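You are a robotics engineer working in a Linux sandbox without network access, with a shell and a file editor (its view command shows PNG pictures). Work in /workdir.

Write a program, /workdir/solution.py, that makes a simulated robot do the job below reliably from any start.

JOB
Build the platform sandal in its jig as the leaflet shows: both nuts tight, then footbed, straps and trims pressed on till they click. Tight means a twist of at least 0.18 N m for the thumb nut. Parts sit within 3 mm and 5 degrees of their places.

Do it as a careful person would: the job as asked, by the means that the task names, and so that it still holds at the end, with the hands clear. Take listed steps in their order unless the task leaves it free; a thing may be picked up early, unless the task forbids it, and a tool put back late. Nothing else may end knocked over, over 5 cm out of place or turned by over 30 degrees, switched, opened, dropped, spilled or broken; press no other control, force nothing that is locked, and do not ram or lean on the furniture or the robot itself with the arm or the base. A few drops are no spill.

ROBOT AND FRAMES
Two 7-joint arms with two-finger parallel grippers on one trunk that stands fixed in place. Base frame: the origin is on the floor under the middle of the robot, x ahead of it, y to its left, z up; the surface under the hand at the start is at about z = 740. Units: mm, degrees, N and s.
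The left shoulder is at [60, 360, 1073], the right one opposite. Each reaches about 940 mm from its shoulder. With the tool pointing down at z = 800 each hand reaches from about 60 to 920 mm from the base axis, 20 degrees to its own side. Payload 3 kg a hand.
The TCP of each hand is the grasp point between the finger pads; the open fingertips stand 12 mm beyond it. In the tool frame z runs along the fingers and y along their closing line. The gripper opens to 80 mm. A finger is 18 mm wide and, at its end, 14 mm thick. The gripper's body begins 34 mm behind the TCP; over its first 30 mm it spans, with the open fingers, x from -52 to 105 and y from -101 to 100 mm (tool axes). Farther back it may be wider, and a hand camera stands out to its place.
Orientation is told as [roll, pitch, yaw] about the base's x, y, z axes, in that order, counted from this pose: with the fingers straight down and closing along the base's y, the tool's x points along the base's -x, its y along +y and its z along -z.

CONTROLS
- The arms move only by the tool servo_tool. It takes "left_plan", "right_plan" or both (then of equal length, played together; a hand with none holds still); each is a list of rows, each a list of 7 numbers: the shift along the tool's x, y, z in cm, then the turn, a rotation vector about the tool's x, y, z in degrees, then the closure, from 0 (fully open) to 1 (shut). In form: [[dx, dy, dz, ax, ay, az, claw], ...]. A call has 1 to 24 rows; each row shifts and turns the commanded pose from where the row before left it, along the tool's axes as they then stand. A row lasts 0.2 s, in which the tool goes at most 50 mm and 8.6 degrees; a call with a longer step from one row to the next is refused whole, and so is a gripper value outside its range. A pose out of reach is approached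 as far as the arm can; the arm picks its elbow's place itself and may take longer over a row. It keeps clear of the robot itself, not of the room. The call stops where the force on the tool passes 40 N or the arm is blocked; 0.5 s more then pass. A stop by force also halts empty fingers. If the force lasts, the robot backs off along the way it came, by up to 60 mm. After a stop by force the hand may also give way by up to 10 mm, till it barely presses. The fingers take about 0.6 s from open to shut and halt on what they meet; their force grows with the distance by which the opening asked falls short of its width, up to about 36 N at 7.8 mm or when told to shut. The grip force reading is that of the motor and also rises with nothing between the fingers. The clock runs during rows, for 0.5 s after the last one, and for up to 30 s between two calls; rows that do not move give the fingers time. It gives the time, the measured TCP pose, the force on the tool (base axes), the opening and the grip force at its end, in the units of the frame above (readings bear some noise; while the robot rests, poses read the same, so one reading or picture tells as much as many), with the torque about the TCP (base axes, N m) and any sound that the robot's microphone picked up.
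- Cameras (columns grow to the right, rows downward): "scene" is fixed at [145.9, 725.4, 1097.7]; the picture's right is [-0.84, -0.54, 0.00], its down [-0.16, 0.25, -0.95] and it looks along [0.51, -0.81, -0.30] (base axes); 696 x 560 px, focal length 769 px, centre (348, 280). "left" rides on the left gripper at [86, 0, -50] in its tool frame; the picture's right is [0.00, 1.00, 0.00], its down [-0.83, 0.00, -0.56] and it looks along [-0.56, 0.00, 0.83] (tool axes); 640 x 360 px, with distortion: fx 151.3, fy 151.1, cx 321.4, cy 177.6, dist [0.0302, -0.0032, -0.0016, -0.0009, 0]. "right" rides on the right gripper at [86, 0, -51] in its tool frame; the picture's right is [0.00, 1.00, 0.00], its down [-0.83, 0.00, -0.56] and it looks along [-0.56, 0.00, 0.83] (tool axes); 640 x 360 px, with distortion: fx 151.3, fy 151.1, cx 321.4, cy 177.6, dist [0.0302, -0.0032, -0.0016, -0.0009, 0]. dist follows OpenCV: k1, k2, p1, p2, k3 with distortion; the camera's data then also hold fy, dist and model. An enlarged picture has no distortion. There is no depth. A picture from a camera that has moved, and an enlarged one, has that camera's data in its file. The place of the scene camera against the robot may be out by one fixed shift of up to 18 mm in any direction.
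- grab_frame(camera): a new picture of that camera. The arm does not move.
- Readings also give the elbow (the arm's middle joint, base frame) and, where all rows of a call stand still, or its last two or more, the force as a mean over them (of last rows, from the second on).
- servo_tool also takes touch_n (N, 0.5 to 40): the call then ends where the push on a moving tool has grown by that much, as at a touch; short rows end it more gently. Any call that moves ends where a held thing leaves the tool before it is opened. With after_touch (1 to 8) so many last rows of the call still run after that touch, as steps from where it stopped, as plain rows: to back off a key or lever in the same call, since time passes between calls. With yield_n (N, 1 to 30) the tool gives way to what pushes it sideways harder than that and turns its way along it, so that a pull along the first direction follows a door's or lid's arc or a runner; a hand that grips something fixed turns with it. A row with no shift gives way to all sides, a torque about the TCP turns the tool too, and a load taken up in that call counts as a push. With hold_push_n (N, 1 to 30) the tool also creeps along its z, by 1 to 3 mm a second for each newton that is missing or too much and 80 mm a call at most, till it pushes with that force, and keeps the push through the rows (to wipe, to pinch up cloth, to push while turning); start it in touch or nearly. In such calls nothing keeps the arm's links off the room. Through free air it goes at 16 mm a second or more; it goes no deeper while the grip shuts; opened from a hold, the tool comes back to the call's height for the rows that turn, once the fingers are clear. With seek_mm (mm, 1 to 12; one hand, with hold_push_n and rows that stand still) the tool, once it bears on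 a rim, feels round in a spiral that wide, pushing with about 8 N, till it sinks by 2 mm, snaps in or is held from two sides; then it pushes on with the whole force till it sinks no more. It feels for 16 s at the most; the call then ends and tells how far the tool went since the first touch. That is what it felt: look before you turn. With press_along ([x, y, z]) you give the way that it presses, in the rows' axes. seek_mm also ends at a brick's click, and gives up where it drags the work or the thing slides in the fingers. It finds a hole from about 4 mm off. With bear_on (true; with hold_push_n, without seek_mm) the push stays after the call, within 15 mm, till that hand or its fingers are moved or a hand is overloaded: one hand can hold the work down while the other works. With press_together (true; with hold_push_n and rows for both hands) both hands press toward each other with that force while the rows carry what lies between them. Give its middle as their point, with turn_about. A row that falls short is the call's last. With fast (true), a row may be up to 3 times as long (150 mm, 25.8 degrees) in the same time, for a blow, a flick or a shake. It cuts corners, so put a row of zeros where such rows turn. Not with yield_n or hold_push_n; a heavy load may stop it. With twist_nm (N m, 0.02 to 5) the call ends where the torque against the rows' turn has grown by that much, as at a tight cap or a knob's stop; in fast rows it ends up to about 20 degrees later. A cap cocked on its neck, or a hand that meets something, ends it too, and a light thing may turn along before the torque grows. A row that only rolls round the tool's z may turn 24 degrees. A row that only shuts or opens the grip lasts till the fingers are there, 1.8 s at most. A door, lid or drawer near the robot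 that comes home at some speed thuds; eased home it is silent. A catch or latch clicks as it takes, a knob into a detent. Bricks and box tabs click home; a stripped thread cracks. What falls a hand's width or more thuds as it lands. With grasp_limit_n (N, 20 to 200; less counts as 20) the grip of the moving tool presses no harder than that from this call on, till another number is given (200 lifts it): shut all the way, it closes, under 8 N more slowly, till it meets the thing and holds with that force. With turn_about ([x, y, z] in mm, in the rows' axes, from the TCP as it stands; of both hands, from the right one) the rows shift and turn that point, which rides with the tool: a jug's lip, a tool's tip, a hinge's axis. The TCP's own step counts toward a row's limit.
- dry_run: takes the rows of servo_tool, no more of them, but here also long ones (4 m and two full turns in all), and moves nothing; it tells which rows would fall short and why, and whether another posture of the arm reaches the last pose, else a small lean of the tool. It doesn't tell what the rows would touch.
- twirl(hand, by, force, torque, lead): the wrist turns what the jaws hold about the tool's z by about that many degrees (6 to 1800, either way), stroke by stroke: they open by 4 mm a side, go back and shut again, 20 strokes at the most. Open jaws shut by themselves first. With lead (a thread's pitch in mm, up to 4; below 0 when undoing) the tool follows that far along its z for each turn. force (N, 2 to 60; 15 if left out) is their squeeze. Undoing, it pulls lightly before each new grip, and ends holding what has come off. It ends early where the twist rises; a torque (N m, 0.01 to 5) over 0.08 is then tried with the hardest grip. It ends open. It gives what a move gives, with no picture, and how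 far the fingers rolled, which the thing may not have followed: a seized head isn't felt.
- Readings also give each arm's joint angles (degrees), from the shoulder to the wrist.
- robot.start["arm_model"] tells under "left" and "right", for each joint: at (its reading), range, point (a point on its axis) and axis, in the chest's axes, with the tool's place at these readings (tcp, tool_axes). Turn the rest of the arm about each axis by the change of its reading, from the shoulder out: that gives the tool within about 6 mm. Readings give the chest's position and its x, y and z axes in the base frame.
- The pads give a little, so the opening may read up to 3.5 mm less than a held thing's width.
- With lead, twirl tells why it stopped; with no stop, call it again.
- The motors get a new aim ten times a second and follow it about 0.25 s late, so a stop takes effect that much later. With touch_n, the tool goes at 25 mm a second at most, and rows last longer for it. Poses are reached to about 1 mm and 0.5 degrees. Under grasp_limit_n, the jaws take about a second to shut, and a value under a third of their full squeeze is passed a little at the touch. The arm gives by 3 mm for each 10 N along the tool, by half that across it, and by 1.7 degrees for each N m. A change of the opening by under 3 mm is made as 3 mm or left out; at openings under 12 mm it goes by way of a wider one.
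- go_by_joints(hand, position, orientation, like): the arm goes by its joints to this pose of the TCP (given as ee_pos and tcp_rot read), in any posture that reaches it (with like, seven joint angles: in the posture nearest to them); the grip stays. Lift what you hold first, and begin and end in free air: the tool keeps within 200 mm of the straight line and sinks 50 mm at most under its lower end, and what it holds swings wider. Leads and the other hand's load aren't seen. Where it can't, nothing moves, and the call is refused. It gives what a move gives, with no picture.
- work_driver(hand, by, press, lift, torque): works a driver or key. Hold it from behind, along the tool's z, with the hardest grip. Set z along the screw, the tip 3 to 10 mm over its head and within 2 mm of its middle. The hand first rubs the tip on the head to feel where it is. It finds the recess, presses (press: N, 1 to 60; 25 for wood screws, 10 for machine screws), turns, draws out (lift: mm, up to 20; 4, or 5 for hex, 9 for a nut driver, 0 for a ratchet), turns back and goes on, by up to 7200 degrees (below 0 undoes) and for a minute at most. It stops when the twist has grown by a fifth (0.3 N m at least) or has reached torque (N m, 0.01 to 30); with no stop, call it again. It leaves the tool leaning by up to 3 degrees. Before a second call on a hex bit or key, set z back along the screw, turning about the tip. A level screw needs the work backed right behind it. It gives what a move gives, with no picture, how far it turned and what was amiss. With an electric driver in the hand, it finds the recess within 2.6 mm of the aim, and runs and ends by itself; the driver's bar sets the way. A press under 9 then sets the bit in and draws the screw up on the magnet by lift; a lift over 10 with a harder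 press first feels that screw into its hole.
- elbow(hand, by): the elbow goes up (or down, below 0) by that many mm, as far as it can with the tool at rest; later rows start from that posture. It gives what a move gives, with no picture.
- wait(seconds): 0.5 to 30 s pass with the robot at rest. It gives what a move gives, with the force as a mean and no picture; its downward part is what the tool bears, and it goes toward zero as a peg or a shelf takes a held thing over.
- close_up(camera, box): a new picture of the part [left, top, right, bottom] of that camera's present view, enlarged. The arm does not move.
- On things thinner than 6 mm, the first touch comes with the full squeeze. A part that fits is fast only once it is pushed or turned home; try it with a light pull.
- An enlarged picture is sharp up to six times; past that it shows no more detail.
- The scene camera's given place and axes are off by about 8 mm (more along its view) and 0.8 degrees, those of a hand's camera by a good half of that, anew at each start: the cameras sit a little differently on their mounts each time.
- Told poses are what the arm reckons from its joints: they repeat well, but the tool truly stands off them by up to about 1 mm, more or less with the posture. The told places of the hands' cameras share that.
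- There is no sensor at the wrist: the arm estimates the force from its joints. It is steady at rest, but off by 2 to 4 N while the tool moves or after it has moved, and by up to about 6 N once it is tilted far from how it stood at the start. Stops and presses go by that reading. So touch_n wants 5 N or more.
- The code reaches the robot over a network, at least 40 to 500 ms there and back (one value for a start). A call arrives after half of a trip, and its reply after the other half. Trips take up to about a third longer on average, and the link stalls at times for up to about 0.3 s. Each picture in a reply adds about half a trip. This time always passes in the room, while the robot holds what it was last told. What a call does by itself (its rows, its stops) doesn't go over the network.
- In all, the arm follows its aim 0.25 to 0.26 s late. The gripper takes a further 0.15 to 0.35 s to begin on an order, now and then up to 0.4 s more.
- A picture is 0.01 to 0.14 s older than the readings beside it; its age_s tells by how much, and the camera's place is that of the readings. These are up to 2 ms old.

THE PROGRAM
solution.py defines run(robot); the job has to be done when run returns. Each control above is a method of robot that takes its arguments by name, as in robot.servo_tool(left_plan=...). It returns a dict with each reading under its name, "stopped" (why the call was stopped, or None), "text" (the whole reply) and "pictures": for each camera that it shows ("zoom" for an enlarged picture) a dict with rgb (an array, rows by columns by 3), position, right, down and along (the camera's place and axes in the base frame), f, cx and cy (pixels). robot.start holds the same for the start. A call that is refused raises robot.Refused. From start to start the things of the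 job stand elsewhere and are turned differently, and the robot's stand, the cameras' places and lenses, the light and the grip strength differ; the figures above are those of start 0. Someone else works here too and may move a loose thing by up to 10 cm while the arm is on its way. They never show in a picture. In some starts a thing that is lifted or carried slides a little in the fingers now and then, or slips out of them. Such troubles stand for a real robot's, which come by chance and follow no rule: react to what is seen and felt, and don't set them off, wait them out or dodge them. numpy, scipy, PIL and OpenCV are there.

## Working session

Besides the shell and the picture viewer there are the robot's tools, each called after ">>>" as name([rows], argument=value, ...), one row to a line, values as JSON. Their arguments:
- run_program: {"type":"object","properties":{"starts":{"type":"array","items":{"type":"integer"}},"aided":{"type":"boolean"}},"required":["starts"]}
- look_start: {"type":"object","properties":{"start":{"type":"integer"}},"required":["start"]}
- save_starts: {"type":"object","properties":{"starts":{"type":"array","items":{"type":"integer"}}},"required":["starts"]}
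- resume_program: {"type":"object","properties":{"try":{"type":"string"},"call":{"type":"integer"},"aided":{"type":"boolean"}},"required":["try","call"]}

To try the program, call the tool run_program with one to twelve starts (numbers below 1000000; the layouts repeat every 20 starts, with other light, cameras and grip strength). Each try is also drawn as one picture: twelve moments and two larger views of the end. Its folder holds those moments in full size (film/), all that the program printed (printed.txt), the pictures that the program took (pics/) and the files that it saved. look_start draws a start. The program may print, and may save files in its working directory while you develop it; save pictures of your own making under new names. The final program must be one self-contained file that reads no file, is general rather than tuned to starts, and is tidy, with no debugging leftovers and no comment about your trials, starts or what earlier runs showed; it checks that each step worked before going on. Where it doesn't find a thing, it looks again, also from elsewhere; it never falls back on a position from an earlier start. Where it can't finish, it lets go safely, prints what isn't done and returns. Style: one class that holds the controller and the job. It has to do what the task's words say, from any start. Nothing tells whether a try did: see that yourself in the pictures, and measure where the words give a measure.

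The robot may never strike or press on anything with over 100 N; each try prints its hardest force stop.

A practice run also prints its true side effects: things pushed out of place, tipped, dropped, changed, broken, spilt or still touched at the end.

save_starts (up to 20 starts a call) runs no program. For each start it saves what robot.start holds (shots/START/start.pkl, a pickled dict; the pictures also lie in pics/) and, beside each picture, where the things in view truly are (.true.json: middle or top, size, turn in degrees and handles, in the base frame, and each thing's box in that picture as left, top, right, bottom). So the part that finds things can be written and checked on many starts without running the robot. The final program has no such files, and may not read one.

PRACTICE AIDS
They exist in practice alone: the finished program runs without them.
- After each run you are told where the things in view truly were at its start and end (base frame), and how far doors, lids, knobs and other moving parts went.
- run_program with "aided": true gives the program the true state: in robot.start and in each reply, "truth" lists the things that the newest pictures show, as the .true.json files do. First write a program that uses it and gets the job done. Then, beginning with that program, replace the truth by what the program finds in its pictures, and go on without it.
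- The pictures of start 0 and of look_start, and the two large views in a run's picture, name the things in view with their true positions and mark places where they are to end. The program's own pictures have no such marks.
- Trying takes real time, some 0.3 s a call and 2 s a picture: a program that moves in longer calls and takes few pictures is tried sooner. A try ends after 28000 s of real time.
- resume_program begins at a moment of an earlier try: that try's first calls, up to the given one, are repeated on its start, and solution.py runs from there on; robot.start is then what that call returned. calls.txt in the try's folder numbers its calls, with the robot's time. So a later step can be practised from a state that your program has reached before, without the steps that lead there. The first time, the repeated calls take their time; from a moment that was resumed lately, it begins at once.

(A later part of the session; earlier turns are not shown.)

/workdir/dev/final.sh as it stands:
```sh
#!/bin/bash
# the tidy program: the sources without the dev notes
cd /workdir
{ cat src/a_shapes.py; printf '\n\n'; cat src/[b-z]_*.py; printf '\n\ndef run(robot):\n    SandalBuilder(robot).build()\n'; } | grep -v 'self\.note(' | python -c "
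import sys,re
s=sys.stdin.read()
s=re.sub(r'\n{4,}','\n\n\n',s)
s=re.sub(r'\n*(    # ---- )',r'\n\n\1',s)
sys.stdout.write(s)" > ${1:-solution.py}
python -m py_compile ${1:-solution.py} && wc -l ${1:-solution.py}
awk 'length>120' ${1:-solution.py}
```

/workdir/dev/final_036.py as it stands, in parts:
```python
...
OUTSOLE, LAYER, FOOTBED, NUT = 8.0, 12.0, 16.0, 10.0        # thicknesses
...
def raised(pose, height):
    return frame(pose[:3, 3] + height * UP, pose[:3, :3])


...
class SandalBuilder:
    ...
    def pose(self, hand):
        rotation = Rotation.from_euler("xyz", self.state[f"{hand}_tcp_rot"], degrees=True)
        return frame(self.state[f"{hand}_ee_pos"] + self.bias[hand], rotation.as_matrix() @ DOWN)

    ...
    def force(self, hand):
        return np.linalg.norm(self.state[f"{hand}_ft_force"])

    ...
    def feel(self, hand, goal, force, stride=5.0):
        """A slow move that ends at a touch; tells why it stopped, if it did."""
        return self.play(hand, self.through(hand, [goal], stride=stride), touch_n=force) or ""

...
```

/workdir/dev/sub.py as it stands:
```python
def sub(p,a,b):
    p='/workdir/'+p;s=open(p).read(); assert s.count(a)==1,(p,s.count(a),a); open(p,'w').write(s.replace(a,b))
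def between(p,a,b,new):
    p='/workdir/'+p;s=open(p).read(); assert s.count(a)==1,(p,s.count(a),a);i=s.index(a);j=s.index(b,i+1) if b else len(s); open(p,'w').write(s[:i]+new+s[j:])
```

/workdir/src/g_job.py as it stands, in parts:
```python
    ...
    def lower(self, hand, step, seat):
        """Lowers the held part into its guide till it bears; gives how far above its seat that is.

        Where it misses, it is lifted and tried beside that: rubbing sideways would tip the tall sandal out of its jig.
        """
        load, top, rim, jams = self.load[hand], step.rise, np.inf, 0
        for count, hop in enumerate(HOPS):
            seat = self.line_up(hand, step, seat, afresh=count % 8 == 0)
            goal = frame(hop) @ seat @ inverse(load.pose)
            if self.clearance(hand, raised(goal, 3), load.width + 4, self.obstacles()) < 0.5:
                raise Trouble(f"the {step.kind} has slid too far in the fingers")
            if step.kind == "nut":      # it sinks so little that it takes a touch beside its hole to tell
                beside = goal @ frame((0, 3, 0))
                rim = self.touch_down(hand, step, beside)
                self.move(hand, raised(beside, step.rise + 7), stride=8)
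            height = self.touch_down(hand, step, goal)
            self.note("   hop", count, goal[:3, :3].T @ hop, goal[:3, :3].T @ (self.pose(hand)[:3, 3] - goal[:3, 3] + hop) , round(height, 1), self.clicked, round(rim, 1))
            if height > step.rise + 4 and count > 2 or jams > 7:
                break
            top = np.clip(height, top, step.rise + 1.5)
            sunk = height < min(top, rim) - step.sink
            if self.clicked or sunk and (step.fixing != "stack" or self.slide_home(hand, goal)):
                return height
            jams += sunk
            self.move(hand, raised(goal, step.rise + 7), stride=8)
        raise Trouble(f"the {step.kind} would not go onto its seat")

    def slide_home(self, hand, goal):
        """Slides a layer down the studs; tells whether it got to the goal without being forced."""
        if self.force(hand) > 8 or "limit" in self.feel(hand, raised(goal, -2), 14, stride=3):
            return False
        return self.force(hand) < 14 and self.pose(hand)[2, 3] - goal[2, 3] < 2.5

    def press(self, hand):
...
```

View /tmp/m.png

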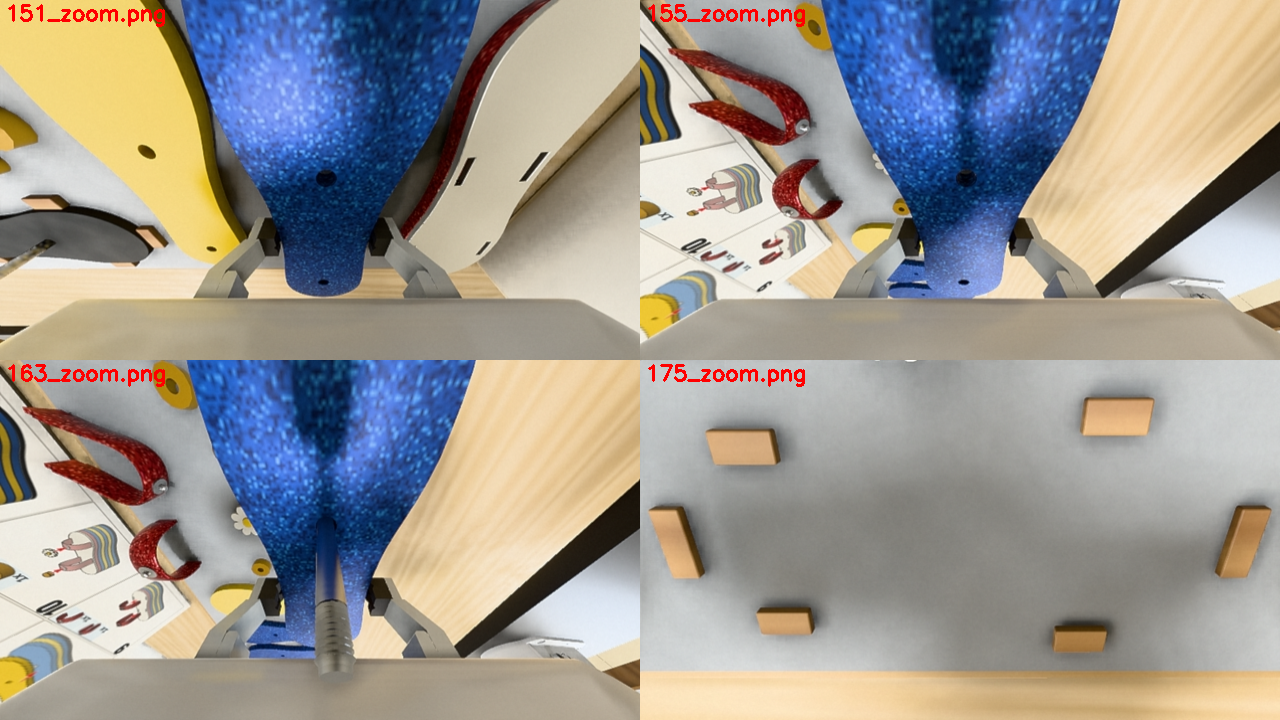

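```bash
cd /workdir; cat dev/wrap.py; ls runs | grep -E "^03[0-4]" | tr '\n' ' '
```

```text
# ======== development wrapper (not part of the final program) ========
import sys, pickle, time, base64, zlib, traceback
np.set_printoptions(precision=1, suppress=True, linewidth=200)
class Dev(SandalBuilder):
    def __init__(s, robot):
        s.log = []; s.ncalls = 0; s.t0 = time.time(); s.truth = None; s.tag = ''
        if robot.start['clock'] < 1: super().__init__(robot)
    def call(s, control, **k):
        r = super().call(control, **k); s.ncalls += 1
        if 'truth' in r: s.truth = r['truth']
        if r.get('heard') or (r.get('stopped') and 'as much as was asked' not in r['stopped'] and 'sank' not in r['stopped'] and control != 'twirl'): s.note('   !', control, r.get('heard') or '', (r.get('stopped') or '')[:150])
        s.log.append(dict(n=s.ncalls, control=control, args=k, reply={a: b for a, b in r.items() if a not in ('pictures', 'truth', 'text')}, text=r.get('text') if control != 'close_up' and (r.get('stopped') or control != 'servo_tool') else None, aim={h: s.aim[h].copy() for h in SIDES}))
        return r
    def shoot(s, hand, points, *a, **k):
        v = super().shoot(hand, points, *a, **k)
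        tag = '/'.join(f.name for f in traceback.extract_stack()[:-1] if f.name not in ('run', '<module>', 'main'))[-60:]
        s.log.append(dict(n=s.ncalls, view=dict(hand=hand, tool=v.tool, f=v.f, centre=v.centre, png=cv2.imencode('.png', v.rgb)[1], free=cv2.imencode('.png', v.free)[1]), lens=s.lens[hand].copy(), tag=s.tag or tag, truth=s.truth, gap=s.gap(hand)))
        v.n = s.ncalls
        return v
    def fit(s, views, kind, guess, *a, **k):
        pose, q = super().fit(views, kind, guess, *a, **k)
        s.log.append(dict(n=s.ncalls, fit=kind, views=[v.n for v in views], guess=guess, pose=pose, q=q))
        return pose, q
    def snapshot(s):
        d = {k: v for k, v in s.__dict__.items() if k not in ('robot', 'state', 'shapes', 'log', 't0', 'grips', 'truth')}
        d['parts'] = [SimpleNamespace(kind=p.kind, pose=p.pose, quality=getattr(p, 'quality', 0)) for p in d['parts']]
        s.log.append(dict(n=s.ncalls, snapshot=pickle.dumps(d)))
    def dump(s):
        pickle.dump(s.log, open('log.pkl', 'wb')); print('calls', s.ncalls, 'clock', s.state['clock'], 'real', round(time.time() - s.t0), 'cpu', round(time.process_time()))
    def restore(s, robot, blob):
        s.__dict__.update(pickle.loads(zlib.decompress(base64.b64decode(blob))))
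        s.robot = robot; s.state = robot.start; s.shapes = kit_shapes()
        s.grips = {kind: (strap_grips if kind in STRAPS else flat_grips)(kind, model) for kind, model in s.shapes.items()}
    def note(s, *a):
        s.log.append(dict(n=s.ncalls, note=' '.join(map(str, a)), clock=s.state['clock']))
        open('notes.txt', 'a').write(f"{s.ncalls} t{s.state['clock']:.0f} " + ' '.join(map(str, a)) + '\n')
    def carry_out(s, step):
        s.snapshot(); super().carry_out(step)
    def survey(s, *a, **k):
        s.snapshot(); super().survey(*a, **k); s.note('survey', [(p.kind[:3], *np.round(s.middle(p)).astype(int).tolist(), round(p.quality, 2)) for p in s.parts])
    def attempt(s, step, again):
        s.snapshot(); s.note('STEP', s.done, step.kind, 'AGAIN' if again else '')
        try: super().attempt(step, again)
        except Exception as e:
            s.note('TROUBLE', [f.name for f in traceback.extract_tb(sys.exc_info()[2])][-4:], repr(e)); raise
    def take(s, part, plan):
        T = part.pose @ plan.grip.pose
        s.note('take', part.kind, plan.hand, 'w', plan.grip.width, s.spelled(plan.hand, T).round(), f'cost {plan.cost:.1f}'); super().take(part, plan)
    def check_load(s, hand):
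        old = s.load[hand].pose; k = len(s.log)
        try: super().check_load(hand)
        finally:
            d = s.load[hand].pose @ inverse(old); s.note('  load', f"q{([e['q'] for e in s.log[k:] if 'fit' in e] or [0])[0]:.2f}/{max([e['q'] for e in s.log[k:] if 'fit' in e] or [0]):.2f}", d[:3, 3], rotvec(d), 'gap', s.gap(hand))
    def inspect(s, hand, part, **kw):
        old = part.pose; k = len(s.log)
        try: return super().inspect(hand, part, **kw)
        finally: s.note('  inspect', [round(e['q'], 2) for e in s.log[k:] if 'fit' in e], part.pose[:3, 3] - old[:3, 3], rotvec(part.pose @ inverse(old)))
    def sight(s, hand, kind, pose, *a, **k):
        p, q = super().sight(hand, kind, pose, *a, **k); s.note('  sight', kind, f'q{q:.2f}', p[:3, 3] - pose[:3, 3], rotvec(p @ inverse(pose))); return p, q
    def feel(s, hand, goal, force, *a, **k):
        r = super().feel(hand, goal, force, *a, **k); s.note('  feel', force, 'LIMIT' if 'limit' in r else bool(r), s.pose(hand)[:3, 3] - goal[:3, 3], s.state[hand + '_ft_force'], s.state.get('heard')); return r
    def set_down(s, hand, seat):
        s.note('set_down', s.spelled(hand, seat).round()); super().set_down(hand, seat)
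    def press_on(s, *a):
        s.note('PRESS_ON'); return super().press_on(*a)
    def drag(s, part, plan):
        s.note('drag', part.kind, plan.hand, 'way', (plan.seat - part.pose)[:3, 3], 'slant', round(slant(part.pose)), round(slant(s.aim[plan.hand]))); super().drag(part, plan)
030_start77 030_start79 030_start80 030_start81 030_start82 030_start83 030_start84 030_start85 030_start87 030_start88 030_start96 030_start98 031_start81 032_start81 033_start101 033_start112 033_start86 033_start89 033_start90 033_start91 033_start92 033_start93 033_start94 033_start95 033_start97 033_start99 034_start117 034_start119 034_start121 034_start123 034_start126 034_start128 034_start129 034_start130 034_start132 034_start133 034_start134 034_start136 
```

```bash
cd /workdir; for d in runs/02[5-9]_* runs/03[1-5]_*; do [ -f $d/notes.txt ] && awk -v d=$d '/STEP/{step=$4" "$5} /feel 14/{print d, "step", step, $0}' $d/notes.txt; done > /tmp/f14.txt; wc -l /tmp/f14.txt; python - <<'EOF'
import re,numpy as np
rows=[]
for l in open('/tmp/f14.txt'):
    m=re.search(r'feel 14 (\w+) \[(.*?)\] \[(.*?)\]',l)
    if not m: continue
    off=np.array(m[2].split(),float); F=np.array(m[3].replace(',',' ').split(),float)
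    h=off[2]-2; f=np.linalg.norm(F)
    if m[1]=='LIMIT' or h>2.5 or f>=14: print(l.split()[0],l.split()[2], m[1],'h',round(h,1),'off',off[:2],'F',F)
    rows.append((h,f))
print(len(rows), np.percentile(rows,[5,50,95],axis=0))
EOF
```

```text
492 /tmp/f14.txt
runs/025_start25 1 True h 44.6 off [0.2 0.7] F [-0.3 -1.8 -0.9]
runs/025_start25 2 True h 31.5 off [0.3 0.2] F [ 0.7  0.6 -1.2]
runs/025_start25 3 True h 20.1 off [ 0.5 -0.5] F [ 0.2 -0.5 -0.5]
runs/025_start28 1 True h 43.9 off [0.4 0.2] F [ 2.2 -0.2 -0.7]
runs/025_start28 2 True h 32.3 off [0.1 0.2] F [-1.2  0.1 -1.9]
runs/025_start37 2 True h 32.9 off [0.1 0.3] F [1.1 1.1 0.6]
runs/026_start40 2 True h 29.2 off [-0.2  0.5] F [-0.5 -1.2  0.4]
runs/026_start40 2 True h 29.5 off [ 0.1 -0.3] F [ 0.5 -0.6  0.2]
runs/026_start49 1 True h 44.9 off [-0.1  0.5] F [-0.4  0.4  1.8]
runs/026_start49 4 True h 9.4 off [-0.8  0.5] F [-1.1 -1.  -0.2]
runs/026_start49 4 True h 12.0 off [-0.9  0.1] F [-0.3  0.1  0.7]
runs/026_start50 4 False h -1.2 off [-0.4  0.8] F [-7.1  6.  17. ]
runs/026_start50 4 True h 4.1 off [-0.3 -0.9] F [-0.1  2.   2.2]
runs/026_start50 4 True h 11.9 off [-0.4  0.4] F [0.4 1.2 0.4]
runs/026_start53 3 True h 19.5 off [-0.1  0.4] F [-0.3 -0.8  0.6]
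runs/026_start53 4 True h 9.3 off [-0.6  0.2] F [-0.9  1.   3.2]
runs/026_start53 4 True h 6.3 off [-0.1  0.5] F [ 1.4 -0.3  0.6]
runs/026_start53 4 True h 13.6 off [-0.6  0.4] F [ 0.5 -1.  -0.1]
runs/026_start53 4 True h 9.9 off [-0.7 -0.1] F [-0.2 -0.8  0.4]
runs/026_start53 4 True h 12.8 off [-0.2 -0.7] F [ 1.  -0.9 -0.4]
runs/026_start54 1 True h 44.4 off [0.6 0. ] F [-0.2  0.4  0.2]
runs/026_start54 4 True h 8.7 off [-1.1  0.8] F [ 0.5 -1.8  0.8]
runs/026_start54 4 True h 10.5 off [-0.4  0. ] F [-0.6 -0.9 -1.5]
runs/026_start54 4 True h 6.4 off [-1.2  0.9] F [ 0.7 -1.8  0. ]
runs/029_start65 4 False h 4.0 off [0.9 0.1] F [-2.2  5.7 11.6]
runs/029_start66 2 True h 32.8 off [0.3 0.4] F [-0.5 -1.9  0. ]
runs/029_start72 2 True h 28.5 off [0.4 0.3] F [ 0.4 -1.2 -1.4]
runs/031_start81 1 True h 44.4 off [-0.3  0.6] F [ 0.  -1.4  2.8]
runs/033_start112 1 True h 44.5 off [0.3 0.4] F [-0.5  1.5 -0.2]
runs/033_start86 2 True h 31.3 off [ 0.5 -0.2] F [-2.1 -0.2 -0.4]
runs/033_start99 4 LIMIT h 5.0 off [-1.6  0.3] F [-1.  -1.2  1.1]
runs/033_start99 4 LIMIT h 8.1 off [-0.6 -0.2] F [-1.3 -0.7  0.6]
runs/033_start99 4 LIMIT h 12.7 off [-1.2  0.8] F [ 2.3 -1.5  0.6]
runs/033_start99 4 LIMIT h 8.6 off [-0.3 -0.3] F [ 0.4 -1.7  1.7]
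runs/033_start99 4 LIMIT h 11.1 off [-0.  -0.4] F [-1.2  0.2  2.1]
runs/033_start99 4 LIMIT h 7.2 off [-0.4 -1.3] F [-0.3 -0.6  0.2]
runs/033_start99 4 LIMIT h 10.9 off [-0.5  0.7] F [ 0.7 -0.2 -0.1]
runs/033_start99 4 LIMIT h 3.9 off [-0.6 -0.6] F [-0.6 -1.3  2.4]
runs/033_start99 4 LIMIT h 12.7 off [-0.6 -0. ] F [-0.4  1.8  5.9]
runs/033_start99 4 LIMIT h 9.7 off [-0.7 -0.4] F [-0.5 -0.5 -0.2]
runs/033_start99 4 LIMIT h 8.0 off [-1.   0.2] F [-1.4 -1.3  7. ]
runs/033_start99 4 LIMIT h 5.5 off [-1.2 -0.3] F [ 1.3 -1.2  2.1]
runs/033_start99 4 LIMIT h 6.2 off [0.1 0.4] F [-1.4 -0.2  0.5]
runs/033_start99 4 True h 4.0 off [-0.1  0.7] F [-0.2 -0.3  0.8]
runs/033_start99 4 LIMIT h 8.5 off [-1.  -0.7] F [-0.6 -0.4 -0.6]
runs/033_start99 4 LIMIT h 6.2 off [-0.5  0.1] F [-0.4 -0.7 -0.4]
runs/033_start99 4 LIMIT h 3.8 off [-1.1 -0.4] F [ 1.5 -0.6  0.5]
runs/033_start99 4 LIMIT h 9.5 off [-0.1 -0.5] F [ 1.1 -0.6  0.9]
runs/033_start99 4 LIMIT h 13.7 off [ 0.2 -0.2] F [0.5 0.6 0.2]
runs/033_start99 4 LIMIT h 12.7 off [-0.7 -0.3] F [-0.3  0.   0. ]
runs/033_start99 4 LIMIT h 12.8 off [-0.3 -0.1] F [-0.1  0.6 -0.6]
runs/033_start99 4 LIMIT h 12.4 off [0.2 0.2] F [ 0.1 -1.2 -0.3]
runs/033_start99 4 LIMIT h 12.5 off [0.1 0.3] F [ 0.4 -0.5 -0.3]
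runs/033_start99 4 LIMIT h 11.4 off [-0.2  0.2] F [-0.2 -1.3  0. ]
runs/033_start99 4 LIMIT h 12.9 off [-0.   0.1] F [0.6 0.5 0. ]
runs/033_start99 4 LIMIT h 12.2 off [-0.   0.2] F [-0.3 -1.5 -0.3]
runs/033_start99 4 LIMIT h 6.3 off [-0.3 -0.1] F [-0.4 -0.8 -0.1]
runs/033_start99 4 LIMIT h 10.4 off [-0.3  0.3] F [-1.3 -1.5  0.1]
runs/033_start99 4 LIMIT h 8.6 off [0.  0.2] F [0.4 1.1 1.5]
runs/033_start99 4 LIMIT h 8.2 off [-0.8 -0.7] F [-1.7 -1.1  1.8]
runs/033_start99 4 True h 10.9 off [-0.1  0. ] F [0.3 0.1 1.8]
runs/033_start99 4 LIMIT h 8.6 off [-0.7  0.3] F [ 1.2 -0.8 -1. ]
runs/033_start99 4 LIMIT h 8.7 off [-0.4  0. ] F [ 1.1 -1.5 -0.9]
runs/033_start99 4 LIMIT h 11.1 off [-1.   0.3] F [-0.6 -0.3  0.3]
runs/033_start99 4 LIMIT h 12.9 off [-0.6 -0.1] F [-0.5 -0.3 -1.4]
runs/033_start99 4 LIMIT h 11.0 off [-1.7 -0.3] F [-0.1 -0.3  1. ]
runs/033_start99 4 LIMIT h 2.7 off [ 0.  -0.2] F [ 1.1 -0.2  2.5]
runs/033_start99 4 LIMIT h 10.9 off [-0.4 -0.6] F [-1.4 -0.8  2.6]
runs/033_start99 4 LIMIT h 11.5 off [-0.7  0.7] F [-1.4 -1.   0.3]
runs/033_start99 4 LIMIT h 0.9 off [-0.9  0.4] F [-0.4 -0.2  0.8]
runs/033_start99 4 LIMIT h 6.6 off [0.3 0.1] F [-0.7 -2.1 -0.7]
runs/033_start99 4 LIMIT h 10.6 off [-0.  -0.1] F [ 1.5 -1.6  0.8]
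runs/033_start99 4 LIMIT h 11.3 off [-0.7 -0.3] F [ 0.3 -0.1  2.8]
runs/033_start99 4 LIMIT h 7.7 off [0.1 0.1] F [-1.8 -1.4  1.6]
runs/033_start99 4 LIMIT h 10.1 off [0.2 0.1] F [0.6 0.1 2.8]
runs/033_start99 4 LIMIT h 11.7 off [-0.6  0.1] F [ 0.4 -1.4 -0.1]
runs/033_start99 4 LIMIT h 9.8 off [-1.2  0.4] F [-0.5 -1.   0.2]
runs/033_start99 4 LIMIT h 10.4 off [0.  0.6] F [ 0.6 -0.8 -0.8]
runs/033_start99 4 LIMIT h 13.5 off [-0.6  0.7] F [-0.3 -0.1 -0.5]
runs/033_start99 4 LIMIT h 13.3 off [-0.4 -0. ] F [ 0.5 -0.1  0.4]
runs/033_start99 4 LIMIT h 13.0 off [-0.9 -0.2] F [ 0.1 -1.7  1.9]
runs/033_start99 4 LIMIT h 12.8 off [-0.5 -0.4] F [-1.8 -0.8 -0.2]
runs/033_start99 4 LIMIT h 9.7 off [-1.1 -0.6] F [0.2 0.1 1.5]
runs/033_start99 4 LIMIT h 8.6 off [0.3 0.7] F [ 0.2 -0.1 -0.8]
runs/033_start99 4 LIMIT h 12.3 off [-0.   0.3] F [ 2.6 -0.3 -0.1]
runs/033_start99 4 True h 9.2 off [0.2 0.4] F [-10.8  -5.2  19.4]
runs/033_start99 4 LIMIT h 9.9 off [-0.2 -0. ] F [0.1 0.2 1.4]
runs/033_start99 4 LIMIT h 9.8 off [-0.6 -0.3] F [-0.3 -1.   1.1]
runs/033_start99 4 LIMIT h 11.0 off [-0.5 -0. ] F [-0.7 -2.3  0. ]
runs/033_start99 4 LIMIT h 14.2 off [-0.8 -0.4] F [0.3 0.1 0.7]
runs/033_start99 4 LIMIT h 7.9 off [-0.2  0.3] F [ 0.3 -1.   0.8]
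runs/033_start99 4 LIMIT h 10.0 off [0.2 0.4] F [ 1.  -0.2 -0.3]
runs/033_start99 4 LIMIT h 12.7 off [-0.5  0.6] F [-0.6 -1.3 -0.5]
runs/033_start99 4 LIMIT h 13.2 off [ 0.2 -0.2] F [-0.2 -1.9  2.5]
runs/033_start99 4 LIMIT h 10.5 off [-0.3  0.6] F [ 0.6 -1.2  1.3]
runs/033_start99 4 LIMIT h 11.7 off [-0.6 -0.6] F [-2.1 -1.7  1.1]
runs/033_start99 4 LIMIT h 9.1 off [-0.5  0.6] F [-0.3 -2.4  0.4]
runs/033_start99 4 LIMIT h 0.6 off [-0.7  0.5] F [-0.4 -1.6  1. ]
runs/033_start99 4 LIMIT h 3.7 off [-0.  -0.7] F [-1.7 -2.4  4.9]
runs/033_start99 4 True h 6.7 off [0.6 0.1] F [-0.1 -1.   2.1]
runs/033_start99 4 LIMIT h 9.9 off [-1.1 -0.3] F [-0.4 -2.2 -0.3]
runs/033_start99 4 LIMIT h 11.4 off [ 0.3 -0.4] F [-1.4 -1.6 -0.2]
runs/033_start99 4 LIMIT h 10.5 off [-0.4 -0. ] F [-0.2 -0.6  1.7]
runs/033_start99 4 LIMIT h 12.2 off [-0.5  0.2] F [ 0.1 -0.7 -0.7]
runs/033_start99 4 LIMIT h 7.5 off [0.6 0.4] F [ 0.3 -0.5  0.6]
runs/033_start99 4 LIMIT h 12.3 off [-0.9  0.2] F [ 0.5 -0.6  1.7]
runs/033_start99 4 LIMIT h 11.3 off [-0.1  0.5] F [-0.5 -0.7 -0.8]
runs/033_start99 4 LIMIT h 11.4 off [ 0.  -0.2] F [-1.7  1.4  3.2]
runs/033_start99 4 LIMIT h 13.4 off [0.5 0.7] F [-0.1  0.3  0.2]
runs/033_start99 4 LIMIT h 10.3 off [-0.9  0.4] F [-1.  -0.5 -0.6]
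runs/033_start99 4 LIMIT h 10.5 off [0.  0.6] F [ 1.9 -0.8  2.2]
runs/033_start99 4 LIMIT h 10.5 off [-0.2  0.6] F [ 2.  -0.5  0.3]
runs/033_start99 4 LIMIT h 13.5 off [-1.   0.1] F [-0.9  0.8  1.1]
runs/033_start99 4 LIMIT h 1.6 off [-0.2 -0.3] F [ 1.9  0.6 -0.5]
runs/033_start99 4 LIMIT h 4.4 off [-0.6  0.5] F [ 0.3 -1.3 -0.5]
runs/035_start143 2 True h 33.5 off [0.3 0.6] F [0.5 1.1 1. ]
runs/035_start151 1 True h 44.6 off [-0.1 -0.1] F [-1.   0.9  2.3]
432 [[-0.5         0.9       ]
 [ 0.3         4.35258358]
 [13.5         9.02133582]]
```

```bash
cd /workdir; cmp solution.py dev/final_036.py && echo saved; cat > solution.py <<'EOF'
def run(robot):
    s = robot.start
    print({k: s[k] for k in s if k.startswith("right_") and "joint" not in k}, s.get("stopped"))
    c = 1 - 74 / 80
    r = robot.servo_tool(right_plan=[[0, 0, 0, 0, 0, 0, c]])
    print(r["right_ee_pos"], r["right_ft_force"], r.get("heard"), r["stopped"])
    r = robot.servo_tool(right_plan=[[0, 0, -2, 0, 0, 0, c]] * 5)
    print(r["right_ee_pos"], r["right_ft_force"], r.get("heard"), r["stopped"])
    robot.wait(seconds=1.0)
    robot.grab_frame(camera="right")
EOF
```

```text
saved
```

>>> resume_program(try="037_start174", call=135)

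```text
start 174: the program ran to its end; ended at 197 s after 4 calls; force stops 0; side effects: none; picture: runs/038_start174/film.png
truly, at the start (base frame, mm): platform layer middle [655.0, 210.0, 756.0], turned 0.0 degrees; platform layer middle [655.0, -260.0, 756.0], turned 0.0 degrees; platform layer middle [655.0, -370.0, 756.0], turned 0.0 degrees; platform layer middle [655.0, 100.0, 756.0], turned 0.0 degrees; platform layer middle [655.0, 320.0, 756.0], turned 0.0 degrees; thumb nut middle [667.0, 19.0, 755.0], turned -124.0 degrees; thumb nut middle [690.0, -170.0, 755.0], turned 90.0 degrees; sandal footbed middle [636.0, -484.0, 758.0], turned -175.0 degrees; toe strap middle [763.0, -22.0, 778.0], turned 0.0 degrees; instep strap middle [769.0, -117.0, 763.0], turned -40.0 degrees; daisy trim middle [663.0, -59.0, 758.0], turned -24.0 degrees; strap button middle [666.0, -128.0, 757.0], turned 7.0 degrees; sandal outsole middle [580.0, -80.0, 789.0], turned -90.0 degrees; sandal project board middle [655.0, -80.0, 748.0], turned -90.0 degrees; napkin middle [640.0, 511.0, 756.0], its own corners [[776.0, 510.0, 741.0], [677.0, 470.0, 742.0], [550.0, 572.0, 741.0], [656.0, 633.0, 741.0]], 31% lying open
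truly, at the end (base frame, mm): platform layer middle [655.0, 210.0, 756.0], turned 0.0 degrees; platform layer middle [655.0, -260.0, 756.0], turned 0.0 degrees; platform layer middle [580.0, -78.0, 767.0], turned -90.0 degrees; platform layer middle [655.0, 100.0, 756.0], turned 0.0 degrees; platform layer middle [655.0, 320.0, 756.0], turned 0.0 degrees; thumb nut middle [667.0, 19.0, 755.0], turned -124.0 degrees; thumb nut middle [690.0, -170.0, 755.0], turned 90.0 degrees; sandal footbed middle [636.0, -484.0, 758.0], turned -175.0 degrees; toe strap middle [763.0, -22.0, 778.0], turned 0.0 degrees; instep strap middle [769.0, -118.0, 763.0], turned -41.0 degrees; daisy trim middle [663.0, -59.0, 758.0], turned -24.0 degrees; strap button middle [666.0, -128.0, 757.0], turned 7.0 degrees; sandal outsole middle [580.0, -78.0, 792.0], turned -90.0 degrees; sandal project board middle [655.0, -80.0, 748.0], turned -90.0 degrees; napkin middle [640.0, 511.0, 756.0], its own corners [[776.0, 510.0, 741.0], [677.0, 470.0, 742.0], [550.0, 572.0, 741.0], [656.0, 633.0, 741.0]], 31% lying open; sandal leaflet middle [925.0, -80.0, 873.0], turned -90.0 degrees
{'right_ee_pos': [580.1, -58.9, 848.0], 'right_tcp_rot': [0.3, -0.5, 89.9], 'right_ft_force': [1.6, -1.4, -0.6], 'right_ft_torque': [0.07, -0.05, -0.15], 'right_grip_width': 55.4, 'right_gripper_force': 33.7, 'right_elbow': [230.2, -218.1, 1313.0]} None
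[580.2, -58.5, 848.0] [1.4, -1.2, 0.8] None None
[579.8, -59.7, 948.1] [0.6, 0.3, -1.2] None None
```

>>> resume_program(try="037_start174", call=134)

```text
start 174: the program ran to its end; ended at 195 s after 4 calls; force stops 0; side effects: none; picture: runs/039_start174/film.png
truly, at the start (base frame, mm): platform layer middle [655.0, 210.0, 756.0], turned 0.0 degrees; platform layer middle [655.0, -260.0, 756.0], turned 0.0 degrees; platform layer middle [655.0, -370.0, 756.0], turned 0.0 degrees; platform layer middle [655.0, 100.0, 756.0], turned 0.0 degrees; platform layer middle [655.0, 320.0, 756.0], turned 0.0 degrees; thumb nut middle [667.0, 19.0, 755.0], turned -124.0 degrees; thumb nut middle [690.0, -170.0, 755.0], turned 90.0 degrees; sandal footbed middle [636.0, -484.0, 758.0], turned -175.0 degrees; toe strap middle [763.0, -22.0, 778.0], turned 0.0 degrees; instep strap middle [769.0, -117.0, 763.0], turned -40.0 degrees; daisy trim middle [663.0, -59.0, 758.0], turned -24.0 degrees; strap button middle [666.0, -128.0, 757.0], turned 7.0 degrees; sandal outsole middle [580.0, -80.0, 789.0], turned -90.0 degrees; sandal project board middle [655.0, -80.0, 748.0], turned -90.0 degrees; napkin middle [640.0, 511.0, 756.0], its own corners [[776.0, 510.0, 741.0], [677.0, 470.0, 742.0], [550.0, 572.0, 741.0], [656.0, 633.0, 741.0]], 31% lying open
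truly, at the end (base frame, mm): platform layer middle [655.0, 210.0, 756.0], turned 0.0 degrees; platform layer middle [655.0, -260.0, 756.0], turned 0.0 degrees; platform layer middle [580.0, -81.0, 764.0], turned -90.0 degrees; platform layer middle [655.0, 100.0, 756.0], turned 0.0 degrees; platform layer middle [655.0, 320.0, 756.0], turned 0.0 degrees; thumb nut middle [667.0, 19.0, 755.0], turned -124.0 degrees; thumb nut middle [690.0, -170.0, 755.0], turned 90.0 degrees; sandal footbed middle [636.0, -484.0, 758.0], turned -175.0 degrees; toe strap middle [763.0, -22.0, 778.0], turned 0.0 degrees; instep strap middle [769.0, -117.0, 763.0], turned -42.0 degrees; daisy trim middle [663.0, -59.0, 758.0], turned -24.0 degrees; strap button middle [666.0, -128.0, 757.0], turned 7.0 degrees; sandal outsole middle [580.0, -80.0, 789.0], turned -90.0 degrees; sandal project board middle [655.0, -80.0, 748.0], turned -90.0 degrees; napkin middle [640.0, 511.0, 756.0], its own corners [[776.0, 510.0, 741.0], [677.0, 470.0, 742.0], [550.0, 572.0, 741.0], [656.0, 633.0, 741.0]], 31% lying open; sandal leaflet middle [925.0, -80.0, 873.0], turned -90.0 degrees
{'right_ee_pos': [579.9, -55.5, 775.6], 'right_tcp_rot': [0.0, -0.9, 90.2], 'right_ft_force': [-2.1, 3.7, 11.5], 'right_ft_torque': [-0.03, -0.15, 0.23], 'right_grip_width': 55.4, 'right_gripper_force': 33.6, 'right_elbow': [258.2, -195.1, 1274.0]} None
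[579.8, -55.6, 775.5] [0.9, -0.7, 0.7] None None
[579.8, -60.0, 868.8] [3.0, -1.0, 0.1] None None
```

```bash
cd /workdir/dev; cat > /tmp/a.py <<'EOF'
from sub import *
sub('src/g_job.py', '''    def slide_home(self, hand, goal):
        """Slides a layer down the studs; tells whether it got to the goal without being forced."""
        if self.force(hand) > 8 or "limit" in self.feel(hand, raised(goal, -2), 14, stride=3):
            return False
        return self.force(hand) < 14 and self.pose(hand)[2, 3] - goal[2, 3] < 2.5
''', '''    def slide_home(self, hand, step, goal):
        """Slides a layer down the studs; tells whether to let it go.

        That is so if it got to the goal unforced, or so far down that lifting it could take the outsole along.
        """
        if self.force(hand) > 8 or "limit" in self.feel(hand, raised(goal, -2), 14, stride=3):
            return False
        height = self.pose(hand)[2, 3] - goal[2, 3]
        return height < 2.5 and self.force(hand) < 14 or height < step.rise - 2 * LAYER
''')
sub('src/g_job.py', 'self.slide_home(hand, goal))', 'self.slide_home(hand, step, goal))')
EOF
python - < /tmp/a.py; cd /workdir; bash dev/final.sh; cp solution.py dev/final_040.py; diff dev/final_036.py solution.py
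```

```text
1672 solution.py
1453c1453
<             if self.clicked or sunk and (step.fixing != "stack" or self.slide_home(hand, goal)):
---
>             if self.clicked or sunk and (step.fixing != "stack" or self.slide_home(hand, step, goal)):
1459,1460c1459,1463
<     def slide_home(self, hand, goal):
<         """Slides a layer down the studs; tells whether it got to the goal without being forced."""
---
>     def slide_home(self, hand, step, goal):
>         """Slides a layer down the studs; tells whether to let it go.
> 
>         That is so if it got to the goal unforced, or so far down that lifting it could take the outsole along.
>         """
1463c1466,1467
<         return self.force(hand) < 14 and self.pose(hand)[2, 3] - goal[2, 3] < 2.5
---
>         height = self.pose(hand)[2, 3] - goal[2, 3]
>         return height < 2.5 and self.force(hand) < 14 or height < step.rise - 2 * LAYER
```

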